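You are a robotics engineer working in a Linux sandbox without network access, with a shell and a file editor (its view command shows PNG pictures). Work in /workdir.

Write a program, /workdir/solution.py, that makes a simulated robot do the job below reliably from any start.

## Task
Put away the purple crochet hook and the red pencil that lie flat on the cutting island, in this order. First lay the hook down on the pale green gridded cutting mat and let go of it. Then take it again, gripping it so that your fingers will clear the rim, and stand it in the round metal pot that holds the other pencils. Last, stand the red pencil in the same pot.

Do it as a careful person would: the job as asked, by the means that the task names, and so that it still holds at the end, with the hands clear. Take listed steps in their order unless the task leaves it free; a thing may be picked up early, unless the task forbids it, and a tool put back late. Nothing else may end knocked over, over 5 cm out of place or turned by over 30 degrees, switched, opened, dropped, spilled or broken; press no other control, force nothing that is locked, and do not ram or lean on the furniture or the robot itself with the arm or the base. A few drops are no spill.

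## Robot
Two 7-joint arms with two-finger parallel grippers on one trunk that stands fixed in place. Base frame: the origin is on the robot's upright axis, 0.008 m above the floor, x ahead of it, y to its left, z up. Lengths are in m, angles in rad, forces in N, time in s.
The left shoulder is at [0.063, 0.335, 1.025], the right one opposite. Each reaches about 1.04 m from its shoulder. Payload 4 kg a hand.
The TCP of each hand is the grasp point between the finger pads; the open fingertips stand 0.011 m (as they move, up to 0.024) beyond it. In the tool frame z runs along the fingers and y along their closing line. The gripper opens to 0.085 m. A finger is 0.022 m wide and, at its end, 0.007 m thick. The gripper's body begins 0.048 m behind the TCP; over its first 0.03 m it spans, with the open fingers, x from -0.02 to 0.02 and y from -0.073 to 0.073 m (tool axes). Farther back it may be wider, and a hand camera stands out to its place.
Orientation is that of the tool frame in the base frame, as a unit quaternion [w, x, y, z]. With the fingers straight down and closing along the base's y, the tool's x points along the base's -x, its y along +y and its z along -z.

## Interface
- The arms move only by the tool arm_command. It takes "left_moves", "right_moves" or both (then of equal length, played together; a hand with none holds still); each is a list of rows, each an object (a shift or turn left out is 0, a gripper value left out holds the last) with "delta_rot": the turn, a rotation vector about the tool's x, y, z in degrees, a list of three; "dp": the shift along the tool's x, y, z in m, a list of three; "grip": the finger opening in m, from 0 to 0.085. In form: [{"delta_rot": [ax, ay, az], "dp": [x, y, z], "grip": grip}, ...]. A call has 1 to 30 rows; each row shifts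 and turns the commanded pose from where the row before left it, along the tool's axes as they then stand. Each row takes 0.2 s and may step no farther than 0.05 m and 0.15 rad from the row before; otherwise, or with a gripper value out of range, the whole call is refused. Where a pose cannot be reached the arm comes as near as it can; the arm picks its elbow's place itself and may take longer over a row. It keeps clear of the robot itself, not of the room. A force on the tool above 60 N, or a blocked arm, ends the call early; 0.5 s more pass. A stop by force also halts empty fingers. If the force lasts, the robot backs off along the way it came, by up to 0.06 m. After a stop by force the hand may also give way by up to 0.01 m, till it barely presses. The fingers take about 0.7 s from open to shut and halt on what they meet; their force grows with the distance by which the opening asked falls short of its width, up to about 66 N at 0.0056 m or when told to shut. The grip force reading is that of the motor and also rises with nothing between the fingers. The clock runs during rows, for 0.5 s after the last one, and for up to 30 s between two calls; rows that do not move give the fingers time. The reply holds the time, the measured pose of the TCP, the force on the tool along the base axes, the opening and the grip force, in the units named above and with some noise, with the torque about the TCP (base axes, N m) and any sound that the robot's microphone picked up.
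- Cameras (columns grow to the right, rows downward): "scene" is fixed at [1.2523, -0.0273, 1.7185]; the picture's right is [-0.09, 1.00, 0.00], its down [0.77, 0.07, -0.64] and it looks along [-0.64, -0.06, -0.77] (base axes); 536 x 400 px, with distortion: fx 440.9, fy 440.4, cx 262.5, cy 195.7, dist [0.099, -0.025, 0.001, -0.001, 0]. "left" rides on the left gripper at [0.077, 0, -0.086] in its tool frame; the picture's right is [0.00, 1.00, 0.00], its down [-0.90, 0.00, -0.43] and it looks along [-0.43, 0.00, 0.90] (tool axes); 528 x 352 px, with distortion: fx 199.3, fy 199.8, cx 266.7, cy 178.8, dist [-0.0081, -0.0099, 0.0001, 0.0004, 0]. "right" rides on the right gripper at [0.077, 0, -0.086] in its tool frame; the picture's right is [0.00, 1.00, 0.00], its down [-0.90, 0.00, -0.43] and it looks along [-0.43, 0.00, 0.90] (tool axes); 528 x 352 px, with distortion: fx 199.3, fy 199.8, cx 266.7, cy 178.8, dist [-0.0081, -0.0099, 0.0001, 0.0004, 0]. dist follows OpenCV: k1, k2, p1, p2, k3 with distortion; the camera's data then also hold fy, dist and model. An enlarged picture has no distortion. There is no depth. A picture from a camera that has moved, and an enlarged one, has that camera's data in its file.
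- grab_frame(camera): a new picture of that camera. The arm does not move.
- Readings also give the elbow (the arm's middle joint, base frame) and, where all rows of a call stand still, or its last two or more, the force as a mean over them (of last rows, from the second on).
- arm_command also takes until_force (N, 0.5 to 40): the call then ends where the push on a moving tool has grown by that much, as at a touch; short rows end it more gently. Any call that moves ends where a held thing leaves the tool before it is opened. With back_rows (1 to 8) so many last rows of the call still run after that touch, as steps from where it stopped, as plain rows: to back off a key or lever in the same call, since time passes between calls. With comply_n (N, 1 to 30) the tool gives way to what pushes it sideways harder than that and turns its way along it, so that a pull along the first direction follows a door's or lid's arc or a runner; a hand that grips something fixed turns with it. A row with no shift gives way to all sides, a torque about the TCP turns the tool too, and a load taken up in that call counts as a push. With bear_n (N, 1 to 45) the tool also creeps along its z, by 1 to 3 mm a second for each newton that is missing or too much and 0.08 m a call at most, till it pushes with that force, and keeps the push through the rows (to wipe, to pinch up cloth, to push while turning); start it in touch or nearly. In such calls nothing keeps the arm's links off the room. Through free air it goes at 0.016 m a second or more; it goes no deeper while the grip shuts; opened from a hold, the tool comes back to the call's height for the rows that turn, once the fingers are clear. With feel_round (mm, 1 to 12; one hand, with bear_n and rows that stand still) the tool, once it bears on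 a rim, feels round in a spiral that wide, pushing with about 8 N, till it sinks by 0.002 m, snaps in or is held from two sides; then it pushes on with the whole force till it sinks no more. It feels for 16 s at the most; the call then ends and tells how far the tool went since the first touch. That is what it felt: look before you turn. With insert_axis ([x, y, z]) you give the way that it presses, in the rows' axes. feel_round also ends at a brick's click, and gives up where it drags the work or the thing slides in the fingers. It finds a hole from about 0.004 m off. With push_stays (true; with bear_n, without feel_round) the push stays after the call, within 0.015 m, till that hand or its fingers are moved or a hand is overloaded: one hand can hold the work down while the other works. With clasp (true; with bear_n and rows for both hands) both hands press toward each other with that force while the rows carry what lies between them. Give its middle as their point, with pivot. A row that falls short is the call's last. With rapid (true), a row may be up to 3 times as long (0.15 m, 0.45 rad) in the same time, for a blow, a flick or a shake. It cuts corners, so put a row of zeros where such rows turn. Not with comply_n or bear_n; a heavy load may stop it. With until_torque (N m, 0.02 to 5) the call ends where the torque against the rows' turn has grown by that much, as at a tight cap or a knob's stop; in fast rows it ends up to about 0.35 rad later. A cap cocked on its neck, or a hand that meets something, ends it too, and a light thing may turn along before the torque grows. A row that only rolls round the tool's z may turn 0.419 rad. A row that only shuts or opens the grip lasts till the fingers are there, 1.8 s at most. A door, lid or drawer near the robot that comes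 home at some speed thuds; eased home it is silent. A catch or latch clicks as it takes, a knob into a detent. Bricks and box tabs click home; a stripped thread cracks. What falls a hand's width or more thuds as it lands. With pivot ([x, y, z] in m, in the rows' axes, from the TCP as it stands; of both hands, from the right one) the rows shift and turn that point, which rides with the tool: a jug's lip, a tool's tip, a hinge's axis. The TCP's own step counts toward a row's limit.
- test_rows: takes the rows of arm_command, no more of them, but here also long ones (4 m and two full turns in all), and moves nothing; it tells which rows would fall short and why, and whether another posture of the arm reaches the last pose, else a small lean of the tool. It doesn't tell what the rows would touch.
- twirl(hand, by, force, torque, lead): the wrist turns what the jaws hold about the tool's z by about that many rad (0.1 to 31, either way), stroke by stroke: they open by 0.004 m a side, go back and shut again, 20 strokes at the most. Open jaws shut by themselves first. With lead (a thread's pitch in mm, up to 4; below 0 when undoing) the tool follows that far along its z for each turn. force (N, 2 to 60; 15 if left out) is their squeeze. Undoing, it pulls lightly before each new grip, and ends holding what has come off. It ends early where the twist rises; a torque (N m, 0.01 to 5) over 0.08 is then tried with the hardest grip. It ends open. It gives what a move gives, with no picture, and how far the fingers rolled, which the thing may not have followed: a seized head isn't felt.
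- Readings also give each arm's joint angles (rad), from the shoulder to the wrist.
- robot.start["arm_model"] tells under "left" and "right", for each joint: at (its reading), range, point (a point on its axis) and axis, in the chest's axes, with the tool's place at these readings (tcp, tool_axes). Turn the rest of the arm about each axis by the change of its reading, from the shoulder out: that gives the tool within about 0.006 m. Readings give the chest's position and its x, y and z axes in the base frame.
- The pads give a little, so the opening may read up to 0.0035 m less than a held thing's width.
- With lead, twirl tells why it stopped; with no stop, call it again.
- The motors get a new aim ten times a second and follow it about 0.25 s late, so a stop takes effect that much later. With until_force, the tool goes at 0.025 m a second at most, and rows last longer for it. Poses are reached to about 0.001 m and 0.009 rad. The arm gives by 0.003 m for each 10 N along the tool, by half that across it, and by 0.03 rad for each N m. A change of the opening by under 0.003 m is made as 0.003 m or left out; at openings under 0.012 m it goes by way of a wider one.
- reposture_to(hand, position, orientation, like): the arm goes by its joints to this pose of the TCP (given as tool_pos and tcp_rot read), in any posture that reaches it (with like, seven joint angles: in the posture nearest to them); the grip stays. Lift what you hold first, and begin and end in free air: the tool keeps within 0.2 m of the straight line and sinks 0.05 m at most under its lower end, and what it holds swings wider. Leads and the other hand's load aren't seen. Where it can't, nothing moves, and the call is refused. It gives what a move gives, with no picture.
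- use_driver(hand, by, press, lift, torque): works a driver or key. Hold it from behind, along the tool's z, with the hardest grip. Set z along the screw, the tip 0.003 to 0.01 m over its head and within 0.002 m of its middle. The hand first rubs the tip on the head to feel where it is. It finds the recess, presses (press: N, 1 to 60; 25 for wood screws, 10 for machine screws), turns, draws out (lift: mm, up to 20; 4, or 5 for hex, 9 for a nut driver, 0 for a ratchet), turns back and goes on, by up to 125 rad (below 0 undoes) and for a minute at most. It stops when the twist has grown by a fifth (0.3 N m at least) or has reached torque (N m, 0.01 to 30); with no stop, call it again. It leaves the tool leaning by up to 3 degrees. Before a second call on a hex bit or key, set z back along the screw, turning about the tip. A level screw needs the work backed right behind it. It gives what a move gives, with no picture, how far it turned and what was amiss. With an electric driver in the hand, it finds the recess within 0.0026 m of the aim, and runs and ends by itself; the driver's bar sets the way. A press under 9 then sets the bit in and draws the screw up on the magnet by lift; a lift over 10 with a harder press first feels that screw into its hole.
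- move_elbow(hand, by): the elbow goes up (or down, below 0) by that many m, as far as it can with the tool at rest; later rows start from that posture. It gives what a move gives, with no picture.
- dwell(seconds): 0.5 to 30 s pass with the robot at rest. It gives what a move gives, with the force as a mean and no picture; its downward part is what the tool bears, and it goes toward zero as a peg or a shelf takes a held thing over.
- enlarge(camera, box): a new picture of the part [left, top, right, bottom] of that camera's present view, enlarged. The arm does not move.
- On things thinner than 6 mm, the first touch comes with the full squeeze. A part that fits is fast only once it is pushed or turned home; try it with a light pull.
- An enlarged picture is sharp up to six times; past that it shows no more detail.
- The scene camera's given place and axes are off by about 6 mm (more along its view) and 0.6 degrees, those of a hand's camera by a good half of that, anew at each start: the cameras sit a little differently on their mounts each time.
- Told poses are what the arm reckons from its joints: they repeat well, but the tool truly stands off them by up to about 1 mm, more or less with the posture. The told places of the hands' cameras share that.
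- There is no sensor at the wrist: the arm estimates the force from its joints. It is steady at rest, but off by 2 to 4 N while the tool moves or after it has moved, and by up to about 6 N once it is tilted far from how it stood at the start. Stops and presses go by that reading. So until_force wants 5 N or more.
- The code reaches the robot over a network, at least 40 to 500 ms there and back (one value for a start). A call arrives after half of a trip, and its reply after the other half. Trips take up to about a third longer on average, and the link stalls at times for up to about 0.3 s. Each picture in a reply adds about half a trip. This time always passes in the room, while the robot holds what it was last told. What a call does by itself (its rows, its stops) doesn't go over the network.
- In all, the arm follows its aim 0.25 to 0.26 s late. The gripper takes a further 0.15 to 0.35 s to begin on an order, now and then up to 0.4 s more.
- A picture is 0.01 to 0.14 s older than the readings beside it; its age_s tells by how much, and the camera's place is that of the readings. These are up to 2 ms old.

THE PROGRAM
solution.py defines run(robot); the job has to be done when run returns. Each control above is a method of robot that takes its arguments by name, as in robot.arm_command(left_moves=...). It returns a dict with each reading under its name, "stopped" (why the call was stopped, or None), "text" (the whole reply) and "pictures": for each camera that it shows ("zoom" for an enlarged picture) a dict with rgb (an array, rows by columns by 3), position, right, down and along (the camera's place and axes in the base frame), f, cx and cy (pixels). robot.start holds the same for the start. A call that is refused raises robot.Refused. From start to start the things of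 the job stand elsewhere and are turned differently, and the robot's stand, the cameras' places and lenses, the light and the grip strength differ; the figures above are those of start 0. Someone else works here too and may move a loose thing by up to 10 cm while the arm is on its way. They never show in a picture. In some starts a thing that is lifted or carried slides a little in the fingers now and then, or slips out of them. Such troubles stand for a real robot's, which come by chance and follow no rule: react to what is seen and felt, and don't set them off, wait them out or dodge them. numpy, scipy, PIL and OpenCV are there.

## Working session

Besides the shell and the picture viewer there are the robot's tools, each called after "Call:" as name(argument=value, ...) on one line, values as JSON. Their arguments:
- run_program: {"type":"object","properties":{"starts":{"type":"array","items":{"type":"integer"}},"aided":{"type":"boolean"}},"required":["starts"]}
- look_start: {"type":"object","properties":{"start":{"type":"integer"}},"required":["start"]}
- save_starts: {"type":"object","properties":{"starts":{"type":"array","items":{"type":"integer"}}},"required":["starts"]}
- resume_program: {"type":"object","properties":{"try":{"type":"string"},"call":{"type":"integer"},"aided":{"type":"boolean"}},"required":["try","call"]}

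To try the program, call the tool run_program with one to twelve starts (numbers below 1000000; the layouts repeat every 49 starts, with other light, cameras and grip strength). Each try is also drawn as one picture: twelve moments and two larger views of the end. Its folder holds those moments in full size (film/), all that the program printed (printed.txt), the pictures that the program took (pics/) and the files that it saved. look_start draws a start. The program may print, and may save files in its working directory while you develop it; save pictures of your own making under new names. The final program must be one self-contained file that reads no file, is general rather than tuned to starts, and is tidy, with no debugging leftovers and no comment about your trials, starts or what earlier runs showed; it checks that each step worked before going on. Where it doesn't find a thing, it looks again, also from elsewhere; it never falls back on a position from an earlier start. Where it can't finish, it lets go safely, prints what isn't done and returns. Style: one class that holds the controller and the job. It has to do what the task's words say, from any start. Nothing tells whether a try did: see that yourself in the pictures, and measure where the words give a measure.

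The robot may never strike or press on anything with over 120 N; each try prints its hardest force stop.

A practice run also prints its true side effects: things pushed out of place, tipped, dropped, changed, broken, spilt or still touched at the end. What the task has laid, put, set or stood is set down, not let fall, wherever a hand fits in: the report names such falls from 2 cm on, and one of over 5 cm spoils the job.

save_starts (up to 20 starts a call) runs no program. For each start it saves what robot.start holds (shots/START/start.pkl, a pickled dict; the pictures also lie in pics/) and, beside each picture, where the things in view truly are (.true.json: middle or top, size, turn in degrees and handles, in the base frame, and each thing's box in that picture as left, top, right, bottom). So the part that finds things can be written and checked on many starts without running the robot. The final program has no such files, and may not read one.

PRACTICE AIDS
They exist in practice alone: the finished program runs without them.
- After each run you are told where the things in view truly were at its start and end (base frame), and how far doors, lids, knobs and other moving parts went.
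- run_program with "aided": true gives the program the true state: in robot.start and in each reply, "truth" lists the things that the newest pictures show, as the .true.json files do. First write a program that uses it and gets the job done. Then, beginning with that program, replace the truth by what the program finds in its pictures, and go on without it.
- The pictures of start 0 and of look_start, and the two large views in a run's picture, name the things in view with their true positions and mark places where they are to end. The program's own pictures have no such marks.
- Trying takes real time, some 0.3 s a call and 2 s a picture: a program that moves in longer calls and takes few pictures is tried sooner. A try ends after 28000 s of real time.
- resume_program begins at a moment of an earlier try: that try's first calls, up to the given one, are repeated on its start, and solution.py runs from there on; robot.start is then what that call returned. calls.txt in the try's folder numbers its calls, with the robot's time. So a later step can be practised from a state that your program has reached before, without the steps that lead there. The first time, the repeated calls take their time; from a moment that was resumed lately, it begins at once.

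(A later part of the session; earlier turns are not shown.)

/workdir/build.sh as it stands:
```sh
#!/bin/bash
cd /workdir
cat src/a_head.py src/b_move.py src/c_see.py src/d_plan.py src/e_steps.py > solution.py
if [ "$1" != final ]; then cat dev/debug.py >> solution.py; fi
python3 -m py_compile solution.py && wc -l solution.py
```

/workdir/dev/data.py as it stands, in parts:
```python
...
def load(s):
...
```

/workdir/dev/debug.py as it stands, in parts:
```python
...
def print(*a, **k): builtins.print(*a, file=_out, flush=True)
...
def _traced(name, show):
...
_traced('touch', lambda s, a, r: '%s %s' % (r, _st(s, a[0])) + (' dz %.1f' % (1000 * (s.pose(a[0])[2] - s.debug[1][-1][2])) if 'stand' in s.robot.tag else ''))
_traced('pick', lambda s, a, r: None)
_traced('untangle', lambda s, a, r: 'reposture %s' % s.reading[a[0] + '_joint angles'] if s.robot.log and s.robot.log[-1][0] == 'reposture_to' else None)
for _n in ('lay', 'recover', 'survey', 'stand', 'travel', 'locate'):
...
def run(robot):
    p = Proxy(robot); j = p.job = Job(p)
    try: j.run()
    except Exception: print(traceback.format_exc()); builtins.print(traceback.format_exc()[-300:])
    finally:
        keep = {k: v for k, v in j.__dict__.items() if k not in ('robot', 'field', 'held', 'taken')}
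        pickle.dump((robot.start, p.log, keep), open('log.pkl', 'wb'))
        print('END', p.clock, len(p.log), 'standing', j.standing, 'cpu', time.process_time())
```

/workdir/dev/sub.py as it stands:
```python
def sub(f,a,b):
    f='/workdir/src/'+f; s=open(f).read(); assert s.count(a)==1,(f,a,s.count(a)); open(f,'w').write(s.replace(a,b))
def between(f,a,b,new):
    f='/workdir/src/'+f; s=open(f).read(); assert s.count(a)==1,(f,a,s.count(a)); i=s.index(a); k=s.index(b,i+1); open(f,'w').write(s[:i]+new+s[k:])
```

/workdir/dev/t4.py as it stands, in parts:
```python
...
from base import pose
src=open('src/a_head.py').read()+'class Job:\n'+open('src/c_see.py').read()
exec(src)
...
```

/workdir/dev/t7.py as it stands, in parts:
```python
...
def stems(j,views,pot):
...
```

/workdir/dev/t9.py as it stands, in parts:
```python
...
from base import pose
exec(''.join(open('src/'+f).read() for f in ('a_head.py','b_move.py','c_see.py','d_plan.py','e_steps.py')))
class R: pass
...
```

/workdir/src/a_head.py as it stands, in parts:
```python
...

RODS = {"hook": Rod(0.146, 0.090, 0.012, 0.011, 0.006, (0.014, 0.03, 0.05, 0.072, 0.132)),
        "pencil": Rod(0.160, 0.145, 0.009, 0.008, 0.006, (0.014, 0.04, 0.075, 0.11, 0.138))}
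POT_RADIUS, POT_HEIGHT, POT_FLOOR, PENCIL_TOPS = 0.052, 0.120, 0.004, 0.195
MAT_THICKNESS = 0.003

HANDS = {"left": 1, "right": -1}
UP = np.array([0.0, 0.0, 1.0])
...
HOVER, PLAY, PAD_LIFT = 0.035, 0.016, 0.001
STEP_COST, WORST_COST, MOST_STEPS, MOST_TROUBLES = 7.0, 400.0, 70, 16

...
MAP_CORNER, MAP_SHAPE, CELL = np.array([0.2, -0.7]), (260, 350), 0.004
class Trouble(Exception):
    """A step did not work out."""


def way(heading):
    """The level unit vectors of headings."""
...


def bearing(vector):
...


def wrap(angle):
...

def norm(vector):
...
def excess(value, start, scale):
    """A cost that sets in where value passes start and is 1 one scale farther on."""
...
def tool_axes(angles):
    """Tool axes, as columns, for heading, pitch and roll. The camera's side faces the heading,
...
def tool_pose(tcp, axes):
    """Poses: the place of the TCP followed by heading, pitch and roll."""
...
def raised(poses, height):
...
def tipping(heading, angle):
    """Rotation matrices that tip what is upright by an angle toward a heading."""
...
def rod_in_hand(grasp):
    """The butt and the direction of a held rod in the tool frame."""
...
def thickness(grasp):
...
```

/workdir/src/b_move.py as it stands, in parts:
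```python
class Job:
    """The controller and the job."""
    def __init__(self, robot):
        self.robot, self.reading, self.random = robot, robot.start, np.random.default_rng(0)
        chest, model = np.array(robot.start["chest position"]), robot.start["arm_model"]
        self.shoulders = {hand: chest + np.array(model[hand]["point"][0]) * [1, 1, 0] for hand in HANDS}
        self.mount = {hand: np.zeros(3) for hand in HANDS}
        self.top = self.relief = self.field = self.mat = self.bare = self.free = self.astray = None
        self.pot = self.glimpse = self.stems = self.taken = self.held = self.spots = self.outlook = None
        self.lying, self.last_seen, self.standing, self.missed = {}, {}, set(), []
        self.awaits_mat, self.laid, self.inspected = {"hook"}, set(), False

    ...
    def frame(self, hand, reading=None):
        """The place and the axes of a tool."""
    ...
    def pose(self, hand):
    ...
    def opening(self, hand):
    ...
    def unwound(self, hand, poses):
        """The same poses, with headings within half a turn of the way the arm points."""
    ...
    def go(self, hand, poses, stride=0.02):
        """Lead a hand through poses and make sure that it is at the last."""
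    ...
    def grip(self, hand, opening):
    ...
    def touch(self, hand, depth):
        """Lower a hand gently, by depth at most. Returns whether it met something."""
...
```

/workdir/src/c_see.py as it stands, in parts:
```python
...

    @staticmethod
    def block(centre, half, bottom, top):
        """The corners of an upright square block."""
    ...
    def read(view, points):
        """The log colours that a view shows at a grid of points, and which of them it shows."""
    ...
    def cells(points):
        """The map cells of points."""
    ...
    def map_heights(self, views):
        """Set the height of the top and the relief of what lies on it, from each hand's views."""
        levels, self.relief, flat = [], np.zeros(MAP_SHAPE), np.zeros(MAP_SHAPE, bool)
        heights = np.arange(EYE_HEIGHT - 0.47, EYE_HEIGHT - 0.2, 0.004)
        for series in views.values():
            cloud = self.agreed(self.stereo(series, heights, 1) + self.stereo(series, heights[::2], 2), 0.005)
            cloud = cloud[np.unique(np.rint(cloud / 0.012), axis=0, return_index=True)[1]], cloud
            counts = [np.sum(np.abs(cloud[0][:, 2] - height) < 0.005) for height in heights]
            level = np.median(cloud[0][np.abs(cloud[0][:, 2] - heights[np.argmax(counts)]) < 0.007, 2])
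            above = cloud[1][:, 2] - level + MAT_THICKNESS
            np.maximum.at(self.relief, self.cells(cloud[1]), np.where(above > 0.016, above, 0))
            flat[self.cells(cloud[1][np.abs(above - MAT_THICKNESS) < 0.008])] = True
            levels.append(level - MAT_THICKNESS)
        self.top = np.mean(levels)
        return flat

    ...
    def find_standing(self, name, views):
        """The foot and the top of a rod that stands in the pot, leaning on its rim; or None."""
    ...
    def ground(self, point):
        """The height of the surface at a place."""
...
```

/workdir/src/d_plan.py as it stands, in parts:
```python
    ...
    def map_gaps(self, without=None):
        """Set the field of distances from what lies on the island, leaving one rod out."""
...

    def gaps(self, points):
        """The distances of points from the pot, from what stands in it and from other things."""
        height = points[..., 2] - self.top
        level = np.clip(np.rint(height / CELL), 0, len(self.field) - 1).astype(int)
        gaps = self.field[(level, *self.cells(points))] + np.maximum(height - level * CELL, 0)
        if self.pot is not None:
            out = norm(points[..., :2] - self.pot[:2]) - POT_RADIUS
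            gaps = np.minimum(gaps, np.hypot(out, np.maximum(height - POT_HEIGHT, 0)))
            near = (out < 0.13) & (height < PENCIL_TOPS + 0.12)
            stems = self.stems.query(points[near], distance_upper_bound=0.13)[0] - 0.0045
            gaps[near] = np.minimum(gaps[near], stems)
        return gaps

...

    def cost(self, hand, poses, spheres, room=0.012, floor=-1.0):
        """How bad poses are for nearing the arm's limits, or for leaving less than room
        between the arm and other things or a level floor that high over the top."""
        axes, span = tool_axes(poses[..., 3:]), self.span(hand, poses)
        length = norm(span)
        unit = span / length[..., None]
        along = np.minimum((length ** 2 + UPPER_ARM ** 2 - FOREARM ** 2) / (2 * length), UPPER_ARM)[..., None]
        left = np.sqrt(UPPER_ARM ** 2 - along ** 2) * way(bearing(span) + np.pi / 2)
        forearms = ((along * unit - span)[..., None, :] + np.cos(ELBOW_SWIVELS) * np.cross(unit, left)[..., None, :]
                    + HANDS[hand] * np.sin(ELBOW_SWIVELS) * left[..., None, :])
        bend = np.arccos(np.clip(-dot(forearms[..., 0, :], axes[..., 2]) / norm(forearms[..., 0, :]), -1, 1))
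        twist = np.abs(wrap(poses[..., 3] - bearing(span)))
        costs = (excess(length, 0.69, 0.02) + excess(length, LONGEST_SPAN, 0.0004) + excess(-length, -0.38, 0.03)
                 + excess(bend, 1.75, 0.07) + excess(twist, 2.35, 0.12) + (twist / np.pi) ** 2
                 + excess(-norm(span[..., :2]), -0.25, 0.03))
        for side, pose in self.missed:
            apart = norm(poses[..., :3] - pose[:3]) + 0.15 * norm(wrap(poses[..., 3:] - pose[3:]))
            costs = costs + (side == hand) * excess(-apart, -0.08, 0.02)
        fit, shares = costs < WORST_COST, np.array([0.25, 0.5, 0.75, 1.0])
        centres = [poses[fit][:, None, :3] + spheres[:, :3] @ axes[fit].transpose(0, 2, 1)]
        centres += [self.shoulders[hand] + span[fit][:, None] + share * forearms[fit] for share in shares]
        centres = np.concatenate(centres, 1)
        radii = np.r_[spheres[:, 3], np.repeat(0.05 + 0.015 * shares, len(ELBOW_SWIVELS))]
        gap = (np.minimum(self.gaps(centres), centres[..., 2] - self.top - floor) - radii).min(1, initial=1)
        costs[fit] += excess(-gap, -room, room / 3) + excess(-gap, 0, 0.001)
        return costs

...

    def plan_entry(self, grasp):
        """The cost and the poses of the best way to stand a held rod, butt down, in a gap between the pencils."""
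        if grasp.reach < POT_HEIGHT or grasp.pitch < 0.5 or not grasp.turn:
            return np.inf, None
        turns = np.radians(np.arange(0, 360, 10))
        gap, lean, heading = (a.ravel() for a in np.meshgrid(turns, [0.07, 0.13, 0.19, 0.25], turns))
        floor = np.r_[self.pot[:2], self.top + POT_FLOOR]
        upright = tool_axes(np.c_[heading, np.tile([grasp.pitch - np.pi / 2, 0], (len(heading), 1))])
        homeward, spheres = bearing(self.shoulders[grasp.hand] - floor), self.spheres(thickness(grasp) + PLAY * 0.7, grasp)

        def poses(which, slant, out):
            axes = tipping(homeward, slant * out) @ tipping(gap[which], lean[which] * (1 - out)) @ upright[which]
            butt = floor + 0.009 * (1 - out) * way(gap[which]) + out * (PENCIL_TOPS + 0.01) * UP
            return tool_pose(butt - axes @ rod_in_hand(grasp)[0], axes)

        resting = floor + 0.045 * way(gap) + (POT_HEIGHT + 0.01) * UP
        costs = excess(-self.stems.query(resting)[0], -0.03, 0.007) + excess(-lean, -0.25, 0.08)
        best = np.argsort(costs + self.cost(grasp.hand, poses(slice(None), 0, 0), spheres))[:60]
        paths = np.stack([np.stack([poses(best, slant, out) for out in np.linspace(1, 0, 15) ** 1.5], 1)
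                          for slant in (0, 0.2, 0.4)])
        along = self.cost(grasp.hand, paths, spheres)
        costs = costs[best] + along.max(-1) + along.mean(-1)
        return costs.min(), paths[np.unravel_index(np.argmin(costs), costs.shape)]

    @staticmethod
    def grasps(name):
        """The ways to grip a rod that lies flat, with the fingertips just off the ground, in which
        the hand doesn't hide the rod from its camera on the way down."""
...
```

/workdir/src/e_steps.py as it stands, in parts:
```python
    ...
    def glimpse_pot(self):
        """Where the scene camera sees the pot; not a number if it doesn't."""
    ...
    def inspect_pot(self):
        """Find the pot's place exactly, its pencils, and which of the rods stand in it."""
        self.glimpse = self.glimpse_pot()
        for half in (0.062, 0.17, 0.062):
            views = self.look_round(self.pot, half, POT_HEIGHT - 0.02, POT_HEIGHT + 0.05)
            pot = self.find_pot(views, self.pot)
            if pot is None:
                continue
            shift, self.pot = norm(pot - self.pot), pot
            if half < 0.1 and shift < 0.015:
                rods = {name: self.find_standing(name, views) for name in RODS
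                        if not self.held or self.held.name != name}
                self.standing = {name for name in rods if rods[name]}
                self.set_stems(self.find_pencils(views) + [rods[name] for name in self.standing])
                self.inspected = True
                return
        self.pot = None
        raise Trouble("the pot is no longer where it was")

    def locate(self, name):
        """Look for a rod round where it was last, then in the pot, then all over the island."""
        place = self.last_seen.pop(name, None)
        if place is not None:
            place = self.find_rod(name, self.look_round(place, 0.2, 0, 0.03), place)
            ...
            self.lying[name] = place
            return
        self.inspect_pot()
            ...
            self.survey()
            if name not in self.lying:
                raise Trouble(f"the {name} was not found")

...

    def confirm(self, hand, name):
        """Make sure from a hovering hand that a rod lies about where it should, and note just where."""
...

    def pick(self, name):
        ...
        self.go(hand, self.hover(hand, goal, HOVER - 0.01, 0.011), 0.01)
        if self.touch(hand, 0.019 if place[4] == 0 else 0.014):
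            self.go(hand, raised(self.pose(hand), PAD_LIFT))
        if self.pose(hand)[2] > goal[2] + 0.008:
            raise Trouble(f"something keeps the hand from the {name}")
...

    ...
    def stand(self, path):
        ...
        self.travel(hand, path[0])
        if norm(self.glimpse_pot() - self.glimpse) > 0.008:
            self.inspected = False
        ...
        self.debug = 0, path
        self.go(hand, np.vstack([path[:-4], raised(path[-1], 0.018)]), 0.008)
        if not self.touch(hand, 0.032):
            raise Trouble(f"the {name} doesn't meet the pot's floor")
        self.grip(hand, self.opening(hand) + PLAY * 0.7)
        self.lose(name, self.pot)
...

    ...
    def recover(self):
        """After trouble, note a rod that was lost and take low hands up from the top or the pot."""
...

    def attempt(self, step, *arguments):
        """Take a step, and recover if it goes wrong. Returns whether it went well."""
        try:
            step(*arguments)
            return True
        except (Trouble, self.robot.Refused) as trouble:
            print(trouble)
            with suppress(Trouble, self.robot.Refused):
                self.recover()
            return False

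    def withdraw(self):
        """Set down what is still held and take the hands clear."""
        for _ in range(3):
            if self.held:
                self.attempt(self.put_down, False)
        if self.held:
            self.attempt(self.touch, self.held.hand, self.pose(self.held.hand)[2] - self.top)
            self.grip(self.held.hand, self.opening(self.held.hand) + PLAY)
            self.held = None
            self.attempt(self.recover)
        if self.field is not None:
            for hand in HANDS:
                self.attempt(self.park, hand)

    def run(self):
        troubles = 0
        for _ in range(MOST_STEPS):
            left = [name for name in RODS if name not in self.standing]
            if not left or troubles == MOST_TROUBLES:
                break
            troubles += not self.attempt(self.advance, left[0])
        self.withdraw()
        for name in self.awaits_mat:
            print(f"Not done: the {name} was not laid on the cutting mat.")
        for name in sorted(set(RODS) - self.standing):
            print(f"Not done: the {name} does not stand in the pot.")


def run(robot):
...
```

```bash
cd /workdir && cp -r src src_v3 && python3 - <<'EOF'
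import sys; sys.path.insert(0,'dev')
from sub import *
between('d_plan.py','    def gaps(self, points):','            near = (out','''    def gaps(self, points, entering):
        """The distances of points from the pot, from what stands in it and from other things.
        The room among the pencils counts as free only for a hand that is entering."""
        height = points[..., 2] - self.top
        level = np.clip(np.rint(height / CELL), 0, len(self.field) - 1).astype(int)
        gaps = self.field[(level, *self.cells(points))] + np.maximum(height - level * CELL, 0)
        if self.pot is not None:
            out = norm(points[..., :2] - self.pot[:2]) - POT_RADIUS
            if entering:
                gaps = np.minimum(gaps, np.hypot(out, np.maximum(height - POT_HEIGHT, 0)) - RIM_MARGIN)
            else:
                gaps = np.minimum(gaps, np.maximum(out, height - PENCIL_TOPS))
''')
sub('d_plan.py','room=0.012, floor=-1.0):','room=0.012, floor=-1.0, entering=False):')
sub('d_plan.py','self.gaps(centres), centres','self.gaps(centres, entering), centres')
between('d_plan.py','    def plan_entry(self, grasp):','    @staticmethod\n    def grasps','''    def plan_entry(self, grasp):
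        """The cost and the poses of the best way to stand a rod, butt down, in a gap between the pencils."""
        if grasp.reach < POT_HEIGHT or grasp.pitch < 0.5 or not grasp.turn:
            return np.inf, None
        hand, turns = grasp.hand, np.radians(np.arange(0, 360, 10))
        gap, lean, heading = (a.ravel() for a in np.meshgrid(turns, [0.15, 0.19, 0.23, 0.27], turns))
        floor = np.r_[self.pot[:2], self.top + POT_FLOOR]
        upright = tool_axes(np.c_[heading, np.tile([grasp.pitch - np.pi / 2, 0], (len(heading), 1))])
        homeward, spheres = bearing(self.shoulders[hand] - floor), self.spheres(thickness(grasp) + PLAY * 0.7)

        def poses(which, slant, out):
            axes = tipping(homeward, slant * out) @ tipping(gap[which], lean[which] * (1 - out)) @ upright[which]
            butt = floor + 0.005 * (1 - out) * way(gap[which]) + out * (PENCIL_TOPS + 0.02) * UP
            return tool_pose(butt - axes @ rod_in_hand(grasp)[0], axes)

        resting = floor + 0.045 * way(gap) + (POT_HEIGHT + 0.01) * UP
        costs = excess(-self.stems.query(resting)[0], -0.03, 0.007) + excess(-lean, -0.27, 0.1)
        if self.held:
            costs += 0.5 * np.abs(self.unwound(hand, poses(slice(None), 0, 1))[:, 3] - self.pose(hand)[3])
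        best = np.argsort(costs + self.cost(hand, poses(slice(None), 0, 0), spheres, entering=True))[:60]
        paths = np.stack([np.stack([poses(best, slant, out) for out in np.linspace(1, 0, 15) ** 1.5], 1)
                          for slant in (0, 0.2, 0.4)])
        along = self.cost(hand, paths, spheres, entering=True)
        costs = costs[best] + along.max(-1) + along.mean(-1)
        return costs.min(), paths[np.unravel_index(np.argmin(costs), costs.shape)]

''')
sub('a_head.py','MAT_THICKNESS = 0.003','MAT_THICKNESS, RIM_MARGIN = 0.003, 0.004')
sub('a_head.py','0.072, 0.132))','0.072, 0.135))')
sub('a_head.py','0.11, 0.138))','0.11, 0.141))')
EOF
cat > dev/t22.py <<'EOF'
import pickle,sys,glob,os,numpy as np
exec(''.join(open('src/'+f).read() for f in ('a_head.py','b_move.py','c_see.py','d_plan.py','e_steps.py')))
np.set_printoptions(precision=2,suppress=True,linewidth=200)
class R: pass
for d in sys.argv[1:]:
    start,log,keep=pickle.load(open(d+'/log.pkl','rb'))
    r=R(); r.start=start; j=Job(r); j.__dict__.update(keep); j.robot=r; j.missed=[]; j.lying={}; j.map_gaps()
    pts=j.stems.data.reshape(-1,80,3)
    print(d,len(pts))
    for name,n in (('hook',6),('pencil',7)):
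        own=pts[6:]; hook=[p for p in own if abs(norm(p[-1]-p[0])-.146)<.001]
        j.stems=cKDTree(np.vstack(list(pts[:6])+hook[:n-6]))
        res=sorted([(*j.plan_entry(g),g) for g in j.grasps(name)],key=lambda x:x[0])[:2]
        for c,p,g in res:
            sp=j.spheres(thickness(g)+PLAY*.7); ax=tool_axes(p[:,3:]); C=p[:,None,:3]+sp[:,:3]@ax.transpose(0,2,1)
            rim=(np.hypot(norm(C[...,:2]-j.pot[:2])-POT_RADIUS,np.maximum(C[...,2]-j.top-POT_HEIGHT,0))-sp[:,3]).min()
            st=(j.stems.query(C)[0]-.0045-sp[:,3]).min(); up=ax[-1]@rod_in_hand(g)[1]
            print('   %s %s p%d cost %.1f rim %.1f stems %.1f lean %.2f gap-head %d'%(name,g.hand,round(np.degrees(g.pitch)),c,rim*1000,st*1000,np.arccos(up[2]),np.degrees(wrap(bearing(up)-p[-1,3]))))
EOF
python3 dev/t22.py runs/016_start{15,16,23,27} runs/012_start2
```

```text
runs/016_start15 9
   hook left p60 cost 2.7 rim 23.6 stems 10.5 lean 0.15 gap-head -160
   hook left p50 cost 3.7 rim 18.8 stems 6.6 lean 0.19 gap-head -160
   pencil left p50 cost 2.3 rim 19.4 stems 7.8 lean 0.23 gap-head -160
   pencil left p60 cost 2.6 rim 27.5 stems 12.1 lean 0.15 gap-head -160
runs/016_start16 9
   hook left p60 cost 2.4 rim 26.8 stems 9.4 lean 0.15 gap-head -180
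   hook left p50 cost 2.8 rim 22.1 stems 7.0 lean 0.19 gap-head -180
   pencil right p40 cost 3.0 rim 28.0 stems 8.1 lean 0.15 gap-head 170
   pencil right p50 cost 3.2 rim 28.6 stems 8.0 lean 0.15 gap-head 170
runs/016_start23 9
   hook left p60 cost 3.5 rim 25.2 stems 8.5 lean 0.15 gap-head -170
   hook left p50 cost 5.2 rim 9.6 stems 7.5 lean 0.15 gap-head 0
   pencil left p50 cost 2.6 rim 24.7 stems 8.7 lean 0.19 gap-head -170
   pencil left p60 cost 2.7 rim 29.1 stems 12.2 lean 0.15 gap-head -170
runs/016_start27 9
   hook left p60 cost 2.6 rim 22.5 stems 7.4 lean 0.19 gap-head -180
   hook right p40 cost 3.5 rim 21.6 stems 6.2 lean 0.19 gap-head -179
   pencil left p60 cost 2.8 rim 29.1 stems 9.4 lean 0.15 gap-head 170
   pencil right p40 cost 3.6 rim 25.8 stems 6.0 lean 0.19 gap-head -179
runs/012_start2 9
   hook left p50 cost 3.1 rim 20.4 stems 8.7 lean 0.19 gap-head -170
   hook left p60 cost 3.7 rim 11.8 stems 11.2 lean 0.15 gap-head 0
   pencil left p50 cost 2.6 rim 24.7 stems 9.8 lean 0.19 gap-head -170
   pencil left p40 cost 3.2 rim 20.1 stems 6.9 lean 0.23 gap-head -170
```

```bash
cd /workdir && python3 - <<'EOF'
import sys; sys.path.insert(0,'dev')
from sub import *
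sub('d_plan.py','''        def poses(which, slant, out):
            axes = tipping(homeward, slant * out) @ tipping(gap[which], lean[which] * (1 - out)) @ upright[which]
            butt = floor + 0.005 * (1 - out) * way(gap[which]) + out * (PENCIL_TOPS + 0.02) * UP
            return tool_pose(butt - axes @ rod_in_hand(grasp)[0], axes)
''','''        butt, axis = rod_in_hand(grasp)

        def poses(which, slant, out):
            axes = tipping(homeward, slant * out) @ tipping(gap[which], lean[which] * (1 - out)) @ upright[which]
            foot = floor + 0.008 * (1 - out) * way(gap[which]) + out * (PENCIL_TOPS + 0.02) * UP
            return tool_pose(foot - axes @ butt, axes)

        def rate(stances):
            rod = np.linspace(butt, grasp.point, 10) @ tool_axes(stances[..., 3:]).swapaxes(-1, -2)
            crowding = excess(-self.stems.query(stances[..., None, :3] + rod)[0].min(-1), -0.018, 0.004)
            return self.cost(hand, stances, spheres, entering=True) + crowding
''')
sub('d_plan.py','''self.spheres(thickness(grasp) + PLAY * 0.7)

        butt, axis = rod_in_hand(grasp)
''','''self.spheres(thickness(grasp) + PLAY * 0.7)
        butt = rod_in_hand(grasp)[0]
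''')
sub('d_plan.py','self.cost(hand, poses(slice(None), 0, 0), spheres, entering=True))[:60]','rate(poses(slice(None), 0, 0)))[:60]')
sub('d_plan.py','along = self.cost(hand, paths, spheres, entering=True)','along = rate(paths)')
sub('e_steps.py','''        self.go(hand, np.vstack([path[:-4], raised(path[-1], 0.018)]), 0.008)
        if not self.touch(hand, 0.032):
            raise Trouble(f"the {name} doesn't meet the pot's floor")
''','''        self.go(hand, np.vstack([path[:-4], raised(path[-1], 0.02)]), 0.008)
        if self.touch(hand, 0.024):
            self.go(hand, raised(self.pose(hand), 2 * PAD_LIFT))
''')
sub('e_steps.py','''        if self.touch(hand, 0.019 if place[4] == 0 else 0.014):
''','''        if self.touch(hand, 0.019 if place[4] == 0 else 0.014):
            self.feel_top(hand)
''')
sub('e_steps.py','''    def confirm(self, hand, name):''','''    def feel_top(self, hand):
        """Correct the height of the top, and of all that is on it, by fingertips that rest on the ground."""
        tcp, axes = self.frame(hand)
        shift = tcp[2] - np.abs(axes[2]) @ [HALF_FINGER, self.opening(hand) / 2 + 0.007, FINGERTIP] - self.ground(tcp)
        if abs(shift) < 0.007:
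            self.felt.append(self.top + shift)
            shift = np.median(self.felt) - self.top
            self.top += shift
            for places in (self.pot, self.spots, *self.lying.values()):
                places[..., 2] += shift

    def confirm(self, hand, name):''')
sub('e_steps.py','norm(self.glimpse_pot() - self.glimpse) > 0.008','norm(self.glimpse_pot() - self.glimpse) > 0.015')
sub('c_see.py','self.top = np.mean(levels)','self.top = np.median(self.felt or levels)')
sub('b_move.py','self.lying, self.last_seen, self.standing, self.missed = {}, {}, set(), []','self.lying, self.last_seen, self.standing, self.missed, self.felt = {}, {}, set(), [], []')
s=open('dev/debug.py').read()
s=s.replace("_traced('pick', lambda s, a, r: None)","""_traced('pick', lambda s, a, r: None)
_traced('feel_top', lambda s, a, r: np.round(1000 * (np.array(s.felt) + 0.06 - s.robot.seen['pencil pot']['centre'][2]), 1))""")
s=s.replace("""        pickle.dump((robot.start, p.log, keep), open('log.pkl', 'wb'))""","""        pickle.dump((robot.start, p.log[:235], keep), open('log.pkl', 'wb'))""")
open('dev/debug.py','w').write(s)
EOF
python3 dev/t22.py runs/016_start{15,16,23,27} runs/012_start22; grep -B3 -A6 "not where it was expected None" runs/016_start14/dbg.txt | cut -c1-150; grep "find_rod pencil" runs/016_start14/dbg.txt | head -1
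```

```text
runs/016_start15 9
   hook left p60 cost 2.7 rim 21.6 stems 10.5 lean 0.15 gap-head -160
   hook left p50 cost 4.2 rim 18.4 stems 8.7 lean 0.19 gap-head -170
   pencil left p50 cost 3.9 rim 21.6 stems 9.3 lean 0.19 gap-head -160
   pencil left p60 cost 4.5 rim 25.9 stems 11.6 lean 0.15 gap-head -160
runs/016_start16 9
   hook left p60 cost 3.1 rim 24.7 stems 7.8 lean 0.15 gap-head -180
   hook left p50 cost 3.2 rim 24.3 stems 7.6 lean 0.15 gap-head -180
   pencil right p60 cost 5.4 rim 10.3 stems 10.9 lean 0.27 gap-head 48
   pencil left p60 cost 5.9 rim 10.2 stems 7.3 lean 0.27 gap-head 131
runs/016_start23 9
   hook left p60 cost 4.0 rim 23.1 stems 7.6 lean 0.15 gap-head -170
   hook left p50 cost 5.6 rim 22.7 stems 5.6 lean 0.15 gap-head -170
   pencil left p60 cost 3.5 rim 27.4 stems 10.5 lean 0.15 gap-head -170
   pencil left p50 cost 4.2 rim 23.1 stems 6.9 lean 0.19 gap-head -170
runs/016_start27 9
   hook left p60 cost 3.0 rim 24.7 stems 7.9 lean 0.15 gap-head -180
   hook right p60 cost 4.0 rim 13.4 stems 6.9 lean 0.15 gap-head 110
   pencil right p60 cost 3.8 rim 10.3 stems 6.3 lean 0.27 gap-head 48
   pencil left p60 cost 4.2 rim 11.3 stems 8.9 lean 0.23 gap-head 120
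runs/012_start22 10
   hook right p50 cost 7.0 rim 7.9 stems 4.5 lean 0.15 gap-head 9
   hook right p60 cost 7.2 rim 8.6 stems 4.1 lean 0.15 gap-head 9
   pencil left p40 cost 9.7 rim 7.5 stems 3.2 lean 0.15 gap-head -59
   pencil right p50 cost 11.5 rim 5.4 stems 1.8 lean 0.27 gap-head -100
   FINAL hook [ 21. -22.  15.] span 0.142 73
[87 180] choose_grasp pencil right reach 0.075 turn 0 pitch 40 roll 0 [ 0.1 16.3]
[93 196] MOVED red [0.629, 0.164, 0.941] -176.0 -> [0.619, 0.217, 0.941] -176.0 90 /pick/travel
[95 197] !! /pick/confirm: the pencil is not where it was expected None
the pencil is not where it was expected
[109 216] find_rod pencil [0.6259 0.1354 0.9387 1.6369 0.    ] [4.   4.   0.98 1.03] err al -1.9 ac -1.5 z -2.3 an -0.2
[109 216] choose_grasp pencil right reach 0.040 turn 0 pitch 60 roll 0 [ 0.8 18.7]
[114 232] MOVED fabric bolt [0.66, -0.256, 0.591] -86.0 -> [0.654, 0.084, 0.647] -86.0 0 /pick/travel
[116 234] confirm pencil [0.6247 0.1363 0.9387 1.6583 0.    ] [0.99 0.72] err al -0.9 ac 1.4 z -2.3 an 1.0
[118 239] touch True [0.622 0.16  0.957 1.655 1.051 0.001] F[3.5, -1.9, 3.1]
[19 22] find_rod pencil [0.6361 0.0815 0.9387 1.6366 0.    ] [12.   12.    0.99  0.59] err al -2.8 ac -1.7 z -2.3 an -0.2
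```

```bash
cd /workdir && python3 - <<'EOF'
import sys; sys.path.insert(0,'dev')
from sub import *
sub('c_see.py','''            above = cloud[1][:, 2] - level + MAT_THICKNESS
''','''            above = cloud[1][:, 2] - level + MAT_THICKNESS
''')
sub('c_see.py','levels.append(level - MAT_THICKNESS)','levels.append(level - MAT_THICKNESS / 2)')
sub('e_steps.py','''                rods = {name: self.find_standing(name, views) for name in RODS
                        if not self.held or self.held.name != name}''','''                rods = {name: self.find_standing(name, views) for name in RODS
                        if name not in self.lying and not (self.held and self.held.name == name)}''')
sub('e_steps.py','''            if name not in self.lying:
                raise Trouble(f"the {name} was not found")''','''            if name not in self.lying:
                raise Trouble(f"the {name} was not found", weight=4)''')
sub('a_head.py','''    """A step did not work out."""
''','''    """A step did not work out. Its weight is how much of the job's patience that uses up."""

    def __init__(self, reason, weight=1):
        super().__init__(reason)
        self.weight = weight
''')
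between('e_steps.py','    def attempt(self, step','''        for name in self.awaits_mat:''','''    def attempt(self, step, *arguments):
        """Take a step, and recover if it goes wrong. Returns the weight of the trouble, if any."""
        try:
            step(*arguments)
            return 0
        except (Trouble, self.robot.Refused) as trouble:
            print(trouble)
            with suppress(Trouble, self.robot.Refused):
                self.recover()
            return getattr(trouble, "weight", 1)

    def let_go(self):
        """Set down what is still held."""
        for _ in range(3):
            if self.held:
                self.attempt(self.put_down, False)
        if self.held:
            hand = self.held.hand
            self.attempt(self.touch, hand, self.pose(hand)[2] - self.top)
            self.grip(hand, self.opening(hand) + PLAY)
            self.held = None
            self.attempt(self.recover)

    def put_away(self, name):
        """Work at a rod until it is seen to stand in the pot, or there is no hope left of that."""
        troubles = 0
        for _ in range(MOST_STEPS):
            troubles += self.attempt(self.advance, name)
            if name in self.standing or troubles >= MOST_TROUBLES:
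                break
        self.let_go()

    def run(self):
        for name in RODS:
            self.put_away(name)
        if self.field is not None:
            for hand in HANDS:
                self.attempt(self.park, hand)
''')
sub('a_head.py','7.0, 400.0, 70, 16','7.0, 400.0, 60, 18')
EOF
sed -i 's/ | grep -v "MOVED red\\|MOVED fabric"/ | grep -v "MOVED fabric"/' dev/sum.sh; cat >> dev/sum.sh <<'EOF'
python3 dev/potmove.py runs/$1_* | awk 'NF>1'
grep -h "touch.*dz" runs/$1_*/dbg.txt | sed 's/.*touch \(.\).*dz/\1/' | tr '\n' ' '; echo
for d in runs/$1_*; do grep feel_top $d/dbg.txt | tail -1 | cut -d' ' -f4- | tr -s ' ' | tr '\n' ' '; grep -B1 "touch.*dz" $d/dbg.txt | grep check_hold | awk '{printf "%s%s ", substr($4,1,1),$9}'; echo -n "| "; done
EOF
./build.sh
```

```text
1354 solution.py
```

Call:
run_program(starts=[18,21,22,29,51,68,56,71], aided=true)

```text
start 18: the program ran to its end; ended at 258 s after 141 calls; force stops 0; side effects: none; picture: runs/021_start18/film.png
truly, at the start (base frame, m): crochet hook middle [0.726, -0.061, 0.938], turned 22.0 degrees; cutting mat top [0.754, -0.306, 0.935], turned 176.0 degrees; pencil middle [0.653, 0.081, 0.936], turned 178.0 degrees; thread tangle middle [0.528, -0.151, 0.94], turned -121.0 degrees; marking chalk middle [0.619, -0.239, 0.939], turned -164.0 degrees; pin box middle [0.545, 0.028, 0.962], turned -4.0 degrees; thimble middle [0.595, -0.356, 0.946], turned 176.0 degrees; thread tangle middle [0.517, -0.411, 0.94], turned -119.0 degrees; pencil middle [0.678, 0.15, 1.022], turned 176.0 degrees; pencil middle [0.677, 0.128, 1.019], turned 175.0 degrees; thread catcher middle [0.599, 0.265, 0.803], turned 176.0 degrees; pencil middle [0.719, 0.099, 1.024], turned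 176.0 degrees; pencil middle [0.723, 0.175, 1.02], turned 176.0 degrees; pencil pot middle [0.712, 0.137, 0.992], turned 176.0 degrees; cutting mat middle [0.754, -0.306, 0.934], turned 176.0 degrees; near island drawer middle [0.639, -0.187, 0.776], slid to 0.0 (shut 0.0, open 0.312)
truly, at the end (base frame, m): crochet hook middle [0.699, 0.164, 1.008], turned -149.0 degrees; cutting mat top [0.754, -0.307, 0.935], turned 176.0 degrees; pencil pot top [0.712, 0.137, 0.936], turned 176.0 degrees; pencil middle [0.695, 0.111, 1.014], turned 111.0 degrees; thread tangle middle [0.517, -0.411, 0.94], turned -119.0 degrees; thimble middle [0.596, -0.356, 0.946], turned 176.0 degrees
truly, parts that move: near island drawer slides from 0 (shut) to 312 (open) mm: 0 at the start, 0 to 0 on the way, 0 at the end

start 21: the program ran to its end; ended at 287 s after 148 calls; force stops 0; side effects: none; picture: runs/021_start21/film.png
truly, at the start (base frame, m): crochet hook middle [0.646, -0.008, 0.937], turned -143.0 degrees; cutting mat top [0.879, 0.084, 0.934], turned -85.0 degrees; pencil middle [0.513, -0.077, 0.936], turned -83.0 degrees; pencil middle [0.441, -0.063, 1.022], turned -85.0 degrees; pattern portfolio middle [0.504, 0.29, 0.976], turned -82.0 degrees; pencil middle [0.463, -0.06, 1.018], turned -85.0 degrees; pattern portfolio middle [0.505, 0.282, 0.968], turned -70.0 degrees; pencil middle [0.463, 0.009, 1.027], turned -84.0 degrees; pattern portfolio middle [0.502, 0.282, 0.957], turned -81.0 degrees; pencil middle [0.427, 0.004, 1.016], turned -85.0 degrees; pencil middle [0.409, -0.022, 1.019], turned -85.0 degrees; pattern portfolio middle [0.508, 0.273, 0.938], turned -78.0 degrees; pattern portfolio middle [0.513,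 0.289, 0.947], turned -70.0 degrees; pencil middle [0.485, -0.015, 1.023], turned -85.0 degrees; pencil pot middle [0.448, -0.027, 0.992], turned -85.0 degrees; pin box middle [0.583, -0.175, 0.944], turned -85.0 degrees
truly, at the end (base frame, m): crochet hook middle [0.427, -0.048, 1.008], turned -121.0 degrees; cutting mat top [0.881, 0.085, 0.934], turned -85.0 degrees; pencil pot top [0.448, -0.027, 0.936], turned -85.0 degrees; pencil middle [0.478, -0.027, 1.013], turned 104.0 degrees; pattern portfolio middle [0.504, 0.29, 0.976], turned -82.0 degrees; pattern portfolio middle [0.505, 0.282, 0.968], turned -70.0 degrees; pattern portfolio middle [0.502, 0.282, 0.957], turned -81.0 degrees; pattern portfolio middle [0.513, 0.289, 0.947], turned -70.0 degrees; pattern portfolio middle [0.508, 0.273, 0.938], turned -78.0 degrees; pencil middle [0.441, -0.063, 1.022], turned -85.0 degrees
truly, parts that move: near island drawer slides from 0 (shut) to 312 (open) mm: 0 at the start, 0 to 0 on the way, 0 at the end

start 22: the program ran to its end; ended at 452 s after 272 calls; force stops 0; side effects: none; picture: runs/021_start22/film.png
truly, at the start (base frame, m): crochet hook middle [0.865, -0.082, 0.93], turned -116.0 degrees; cutting mat top [0.896, 0.218, 0.927], turned 132.0 degrees; pencil middle [0.787, -0.217, 0.928], turned -46.0 degrees; pencil middle [0.669, -0.202, 1.008], turned -48.0 degrees; pencil middle [0.671, -0.234, 1.012], turned -48.0 degrees; pencil middle [0.696, -0.177, 1.02], turned -48.0 degrees; pattern portfolio middle [0.562, 0.074, 0.968], turned -46.0 degrees; pattern portfolio middle [0.567, 0.067, 0.96], turned -34.0 degrees; pattern portfolio middle [0.565, 0.066, 0.949], turned -44.0 degrees; pencil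 middle [0.721, -0.248, 1.015], turned -48.0 degrees; pencil pot middle [0.705, -0.215, 0.984], turned -48.0 degrees; pencil middle [0.728, -0.183, 1.016], turned -48.0 degrees; pattern portfolio middle [0.57, 0.078, 0.939], turned -33.0 degrees; pencil middle [0.737, -0.233, 1.011], turned -49.0 degrees; pattern portfolio middle [0.575, 0.062, 0.93], turned -41.0 degrees
truly, at the end (base frame, m): crochet hook middle [0.696, -0.245, 1.0], turned -9.0 degrees; cutting mat top [0.896, 0.218, 0.927], turned 132.0 degrees; pencil pot top [0.703, -0.215, 0.928], turned -47.0 degrees; pencil middle [0.676, -0.198, 1.007], turned 96.0 degrees
truly, parts that move: near island drawer slides from 0 (shut) to 312 (open) mm: 0 at the start, 0 to 0 on the way, 0 at the end

start 29: the program ran to its end; ended at 354 s after 195 calls; force stops 0; side effects: none; picture: runs/021_start29/film.png
truly, at the start (base frame, m): crochet hook middle [0.661, 0.018, 0.93], turned 84.0 degrees; cutting mat top [0.76, -0.2, 0.927], turned -179.0 degrees; pencil pot top [0.681, 0.238, 0.928], turned -179.0 degrees; pencil middle [0.626, 0.177, 0.928], turned -177.0 degrees; thread tangle middle [0.522, -0.066, 0.932], turned -116.0 degrees; pin box middle [0.523, 0.114, 0.937], turned 1.0 degrees; thread tangle middle [0.533, -0.325, 0.932], turned -114.0 degrees; marking chalk middle [0.62, -0.146, 0.931], turned -159.0 degrees; thimble middle [0.607, -0.264, 0.938], turned -179.0 degrees; pencil middle [0.645, 0.247, 1.014], turned -179.0 degrees; pencil middle [0.646, 0.226, 1.011], turned -180.0 degrees; thread catcher middle [0.557, 0.355, 0.795], turned -179.0 degrees; pencil middle [0.69, 0.2, 1.016], turned -179.0 degrees; pencil middle [0.688, 0.276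, 1.012], turned -179.0 degrees; pencil pot middle [0.681, 0.238, 0.984], turned -179.0 degrees; pencil middle [0.716, 0.22, 1.02], turned -179.0 degrees
truly, at the end (base frame, m): crochet hook middle [0.663, 0.214, 0.999], turned -33.0 degrees; cutting mat top [0.76, -0.201, 0.927], turned -179.0 degrees; pencil pot top [0.681, 0.238, 0.928], turned -179.0 degrees; pencil middle [0.657, 0.26, 1.006], turned -149.0 degrees; thread tangle middle [0.533, -0.325, 0.932], turned -114.0 degrees; pencil middle [0.645, 0.247, 1.014], turned -179.0 degrees
truly, parts that move: near island drawer slides from 0 (shut) to 312 (open) mm: 0 at the start, 0 to 0 on the way, 0 at the end

start 51: the program ran to its end; ended at 285 s after 156 calls; force stops 0; side effects: none; picture: runs/021_start51/film.png
truly, at the start (base frame, m): crochet hook middle [0.775, -0.017, 0.937], turned 178.0 degrees; cutting mat top [0.774, -0.314, 0.935], turned 176.0 degrees; pencil middle [0.671, 0.073, 0.936], turned 178.0 degrees; thread tangle middle [0.548, -0.16, 0.939], turned -121.0 degrees; pin box middle [0.564, 0.02, 0.944], turned 176.0 degrees; pencil middle [0.696, 0.142, 1.022], turned 176.0 degrees; pencil middle [0.695, 0.12, 1.019], turned 176.0 degrees; marking chalk middle [0.638, -0.248, 0.939], turned -164.0 degrees; thread catcher middle [0.617, 0.256, 0.803], turned 176.0 degrees; thread tangle middle [0.537, -0.42, 0.939], turned -119.0 degrees; pencil middle [0.737, 0.091, 1.024], turned 176.0 degrees; thimble middle [0.615, -0.364, 0.946], turned 176.0 degrees; pencil middle [0.742, 0.167, 1.02], turned 176.0 degrees; pencil pot middle [0.731, 0.129, 0.992], turned 176.0 degrees
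truly, at the end (base frame, m): crochet hook middle [0.716, 0.157, 1.008], turned -60.0 degrees; cutting mat top [0.774, -0.314, 0.935], turned 176.0 degrees; pencil pot top [0.731, 0.129, 0.936], turned 176.0 degrees; pencil middle [0.707, 0.11, 1.014], turned 169.0 degrees; thread tangle middle [0.537, -0.42, 0.939], turned -119.0 degrees; thimble middle [0.615, -0.365, 0.946], turned 176.0 degrees
truly, parts that move: near island drawer slides from 0 (shut) to 312 (open) mm: 0 at the start, 0 to 0 on the way, 0 at the end

start 68: the program ran to its end; ended at 290 s after 166 calls; force stops 0; side effects: none; picture: runs/021_start68/film.png
truly, at the start (base frame, m): crochet hook middle [0.629, -0.036, 0.927], turned 2.0 degrees; cutting mat top [0.897, 0.043, 0.924], turned -93.0 degrees; pencil middle [0.511, -0.063, 0.926], turned -93.0 degrees; pencil middle [0.527, -0.024, 1.013], turned 168.0 degrees; pencil middle [0.49, 0.011, 1.008], turned 168.0 degrees; pin box middle [0.566, -0.171, 0.934], turned -93.0 degrees; pencil middle [0.556, -0.01, 1.017], turned 169.0 degrees; pencil middle [0.493, 0.032, 1.012], turned 168.0 degrees; thread catcher middle [0.329, -0.121, 0.793], turned -93.0 degrees; pencil pot middle [0.526, 0.015, 0.982], turned 168.0 degrees; pencil middle [0.562, 0.026, 1.006], turned 168.0 degrees; pencil middle [0.542, 0.05, 1.009], turned 168.0 degrees; pattern portfolio middle [0.555, 0.301, 0.966], turned -90.0 degrees; pattern portfolio middle [0.554, 0.292, 0.958], turned -78.0 degrees; pattern portfolio middle [0.552, 0.293, 0.947], turned -89.0 degrees; pattern portfolio middle [0.557, 0.283, 0.928], turned -86.0 degrees
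truly, at the end (base frame, m): crochet hook middle [0.51, -0.013, 0.997], turned 140.0 degrees; cutting mat top [0.897, 0.043, 0.924], turned -93.0 degrees; pencil pot top [0.526, 0.015, 0.926], turned 168.0 degrees; pencil middle [0.527, 0.025, 0.992], turned -120.0 degrees; pattern portfolio middle [0.555, 0.301, 0.966], turned -90.0 degrees; pattern portfolio middle [0.554, 0.292, 0.958], turned -78.0 degrees; pattern portfolio middle [0.552, 0.293, 0.947], turned -89.0 degrees; pattern portfolio middle [0.564, 0.298, 0.937], turned -78.0 degrees; pattern portfolio middle [0.557, 0.283, 0.928], turned -86.0 degrees
truly, parts that move: near island drawer slides from 0 (shut) to 312 (open) mm: 0 at the start, 0 to 0 on the way, 0 at the end

start 56: the program ran to its end; ended at 171 s after 85 calls; force stops 0; side effects: hook is still touched; picture: runs/021_start56/film.png
truly, at the start (base frame, m): crochet hook middle [0.602, 0.028, 0.945], turned -2.0 degrees; cutting mat top [0.893, 0.067, 0.942], turned -92.0 degrees; pencil middle [0.51, -0.047, 0.943], turned -92.0 degrees; pencil middle [0.461, 0.002, 1.027], turned -6.0 degrees; pencil middle [0.438, 0.025, 1.023], turned -6.0 degrees; pencil middle [0.508, 0.025, 1.03], turned -6.0 degrees; pencil middle [0.441, 0.061, 1.035], turned -6.0 degrees; pencil middle [0.469, 0.078, 1.031], turned -6.0 degrees; pin box middle [0.567, -0.154, 0.952], turned -92.0 degrees; pencil middle [0.509, 0.047, 1.026], turned -7.0 degrees; pencil pot middle [0.473, 0.039, 0.999], turned -6.0 degrees; thread catcher middle [0.328, -0.109, 0.81], turned -92.0 degrees; pattern portfolio middle [0.546, 0.317, 0.983], turned -89.0 degrees; pattern portfolio middle [0.546, 0.309, 0.975], turned -77.0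 degrees; pattern portfolio middle [0.543, 0.31, 0.964], turned -88.0 degrees; pattern portfolio middle [0.548, 0.3, 0.945], turned -85.0 degrees
truly, at the end (base frame, m): crochet hook middle [0.907, -0.033, 0.948], turned 79.0 degrees; cutting mat top [0.893, 0.067, 0.942], turned -92.0 degrees; pencil pot top [0.473, 0.039, 0.943], turned -6.0 degrees; pencil middle [0.51, -0.047, 0.943], turned -92.0 degrees; marking chalk middle [0.832, -0.07, 0.946], turned -72.0 degrees; cutting mat middle [0.893, 0.067, 0.941], turned -92.0 degrees; thimble middle [0.949, -0.09, 0.953], turned -92.0 degrees; fabric square middle [0.895, 0.112, 0.943], its own corners [[0.794, 0.211, 0.943], [0.795, 0.011, 0.943], [0.995, 0.013, 0.943], [0.994, 0.213, 0.943]], 100% lying open; thread tangle middle [0.747, -0.164, 0.947], turned -29.0 degrees; near island drawer middle [0.779, -0.052, 0.783], slid to 0.0 (shut 0.0, open 0.312); thread tangle middle [1.007, -0.166, 0.947], turned -27.0 degrees; pin box middle [0.567, -0.154, 0.952], turned -92.0 degrees; pencil middle [0.508, 0.025, 1.03], turned -6.0 degrees; pencil middle [0.509, 0.047, 1.026], turned -7.0 degrees; pencil pot middle [0.473, 0.039, 0.999], turned -6.0 degrees; pencil middle [0.461, 0.002, 1.027], turned -6.0 degrees
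truly, parts that move: near island drawer slides from 0 (shut) to 312 (open) mm: 0 at the start, 0 to 0 on the way, 0 at the end
 r: '%s %s' % (r, _st(s, a[0])) + (' dz %.1f' % (1000 * (s.pose(a[0])[2] - s.debug[1][-1][2])) if 'stand' in s.robot.tag else ''))
                                                                                                            ~~~~~~~~~~^^^^
IndexError: invalid index to scalar variable.

start 71: the program ran to its end; ended at 524 s after 306 calls; force stops 0; side effects: none; picture: runs/021_start71/film.png
truly, at the start (base frame, m): crochet hook middle [0.865, -0.082, 0.93], turned -116.0 degrees; cutting mat top [0.896, 0.218, 0.927], turned 132.0 degrees; pencil middle [0.787, -0.216, 0.928], turned -47.0 degrees; pattern portfolio middle [0.562, 0.074, 0.968], turned -46.0 degrees; pattern portfolio middle [0.567, 0.067, 0.96], turned -34.0 degrees; pattern portfolio middle [0.565, 0.066, 0.949], turned -44.0 degrees; pattern portfolio middle [0.57, 0.078, 0.939], turned -33.0 degrees; pattern portfolio middle [0.575, 0.062, 0.93], turned -41.0 degrees; pencil middle [0.671, -0.234, 1.012], turned -48.0 degrees; pencil middle [0.669, -0.202, 1.008], turned -48.0 degrees; pencil middle [0.696, -0.177, 1.02], turned -48.0 degrees; pencil middle [0.721, -0.248, 1.015], turned -48.0 degrees; pencil pot middle [0.705, -0.215, 0.984], turned -48.0 degrees; pencil middle [0.728, -0.183, 1.016], turned -48.0 degrees; pencil middle [0.737, -0.233, 1.011], turned -49.0 degrees
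truly, at the end (base frame, m): crochet hook middle [0.71, -0.239, 1.001], turned -160.0 degrees; cutting mat top [0.896, 0.218, 0.927], turned 132.0 degrees; pencil pot top [0.705, -0.215, 0.928], turned -48.0 degrees; pencil middle [0.729, -0.2, 1.005], turned -50.0 degrees
truly, parts that move: near island drawer slides from 0 (shut) to 312 (open) mm: 0 at the start, 0 to 0 on the way, 0 at the end
```

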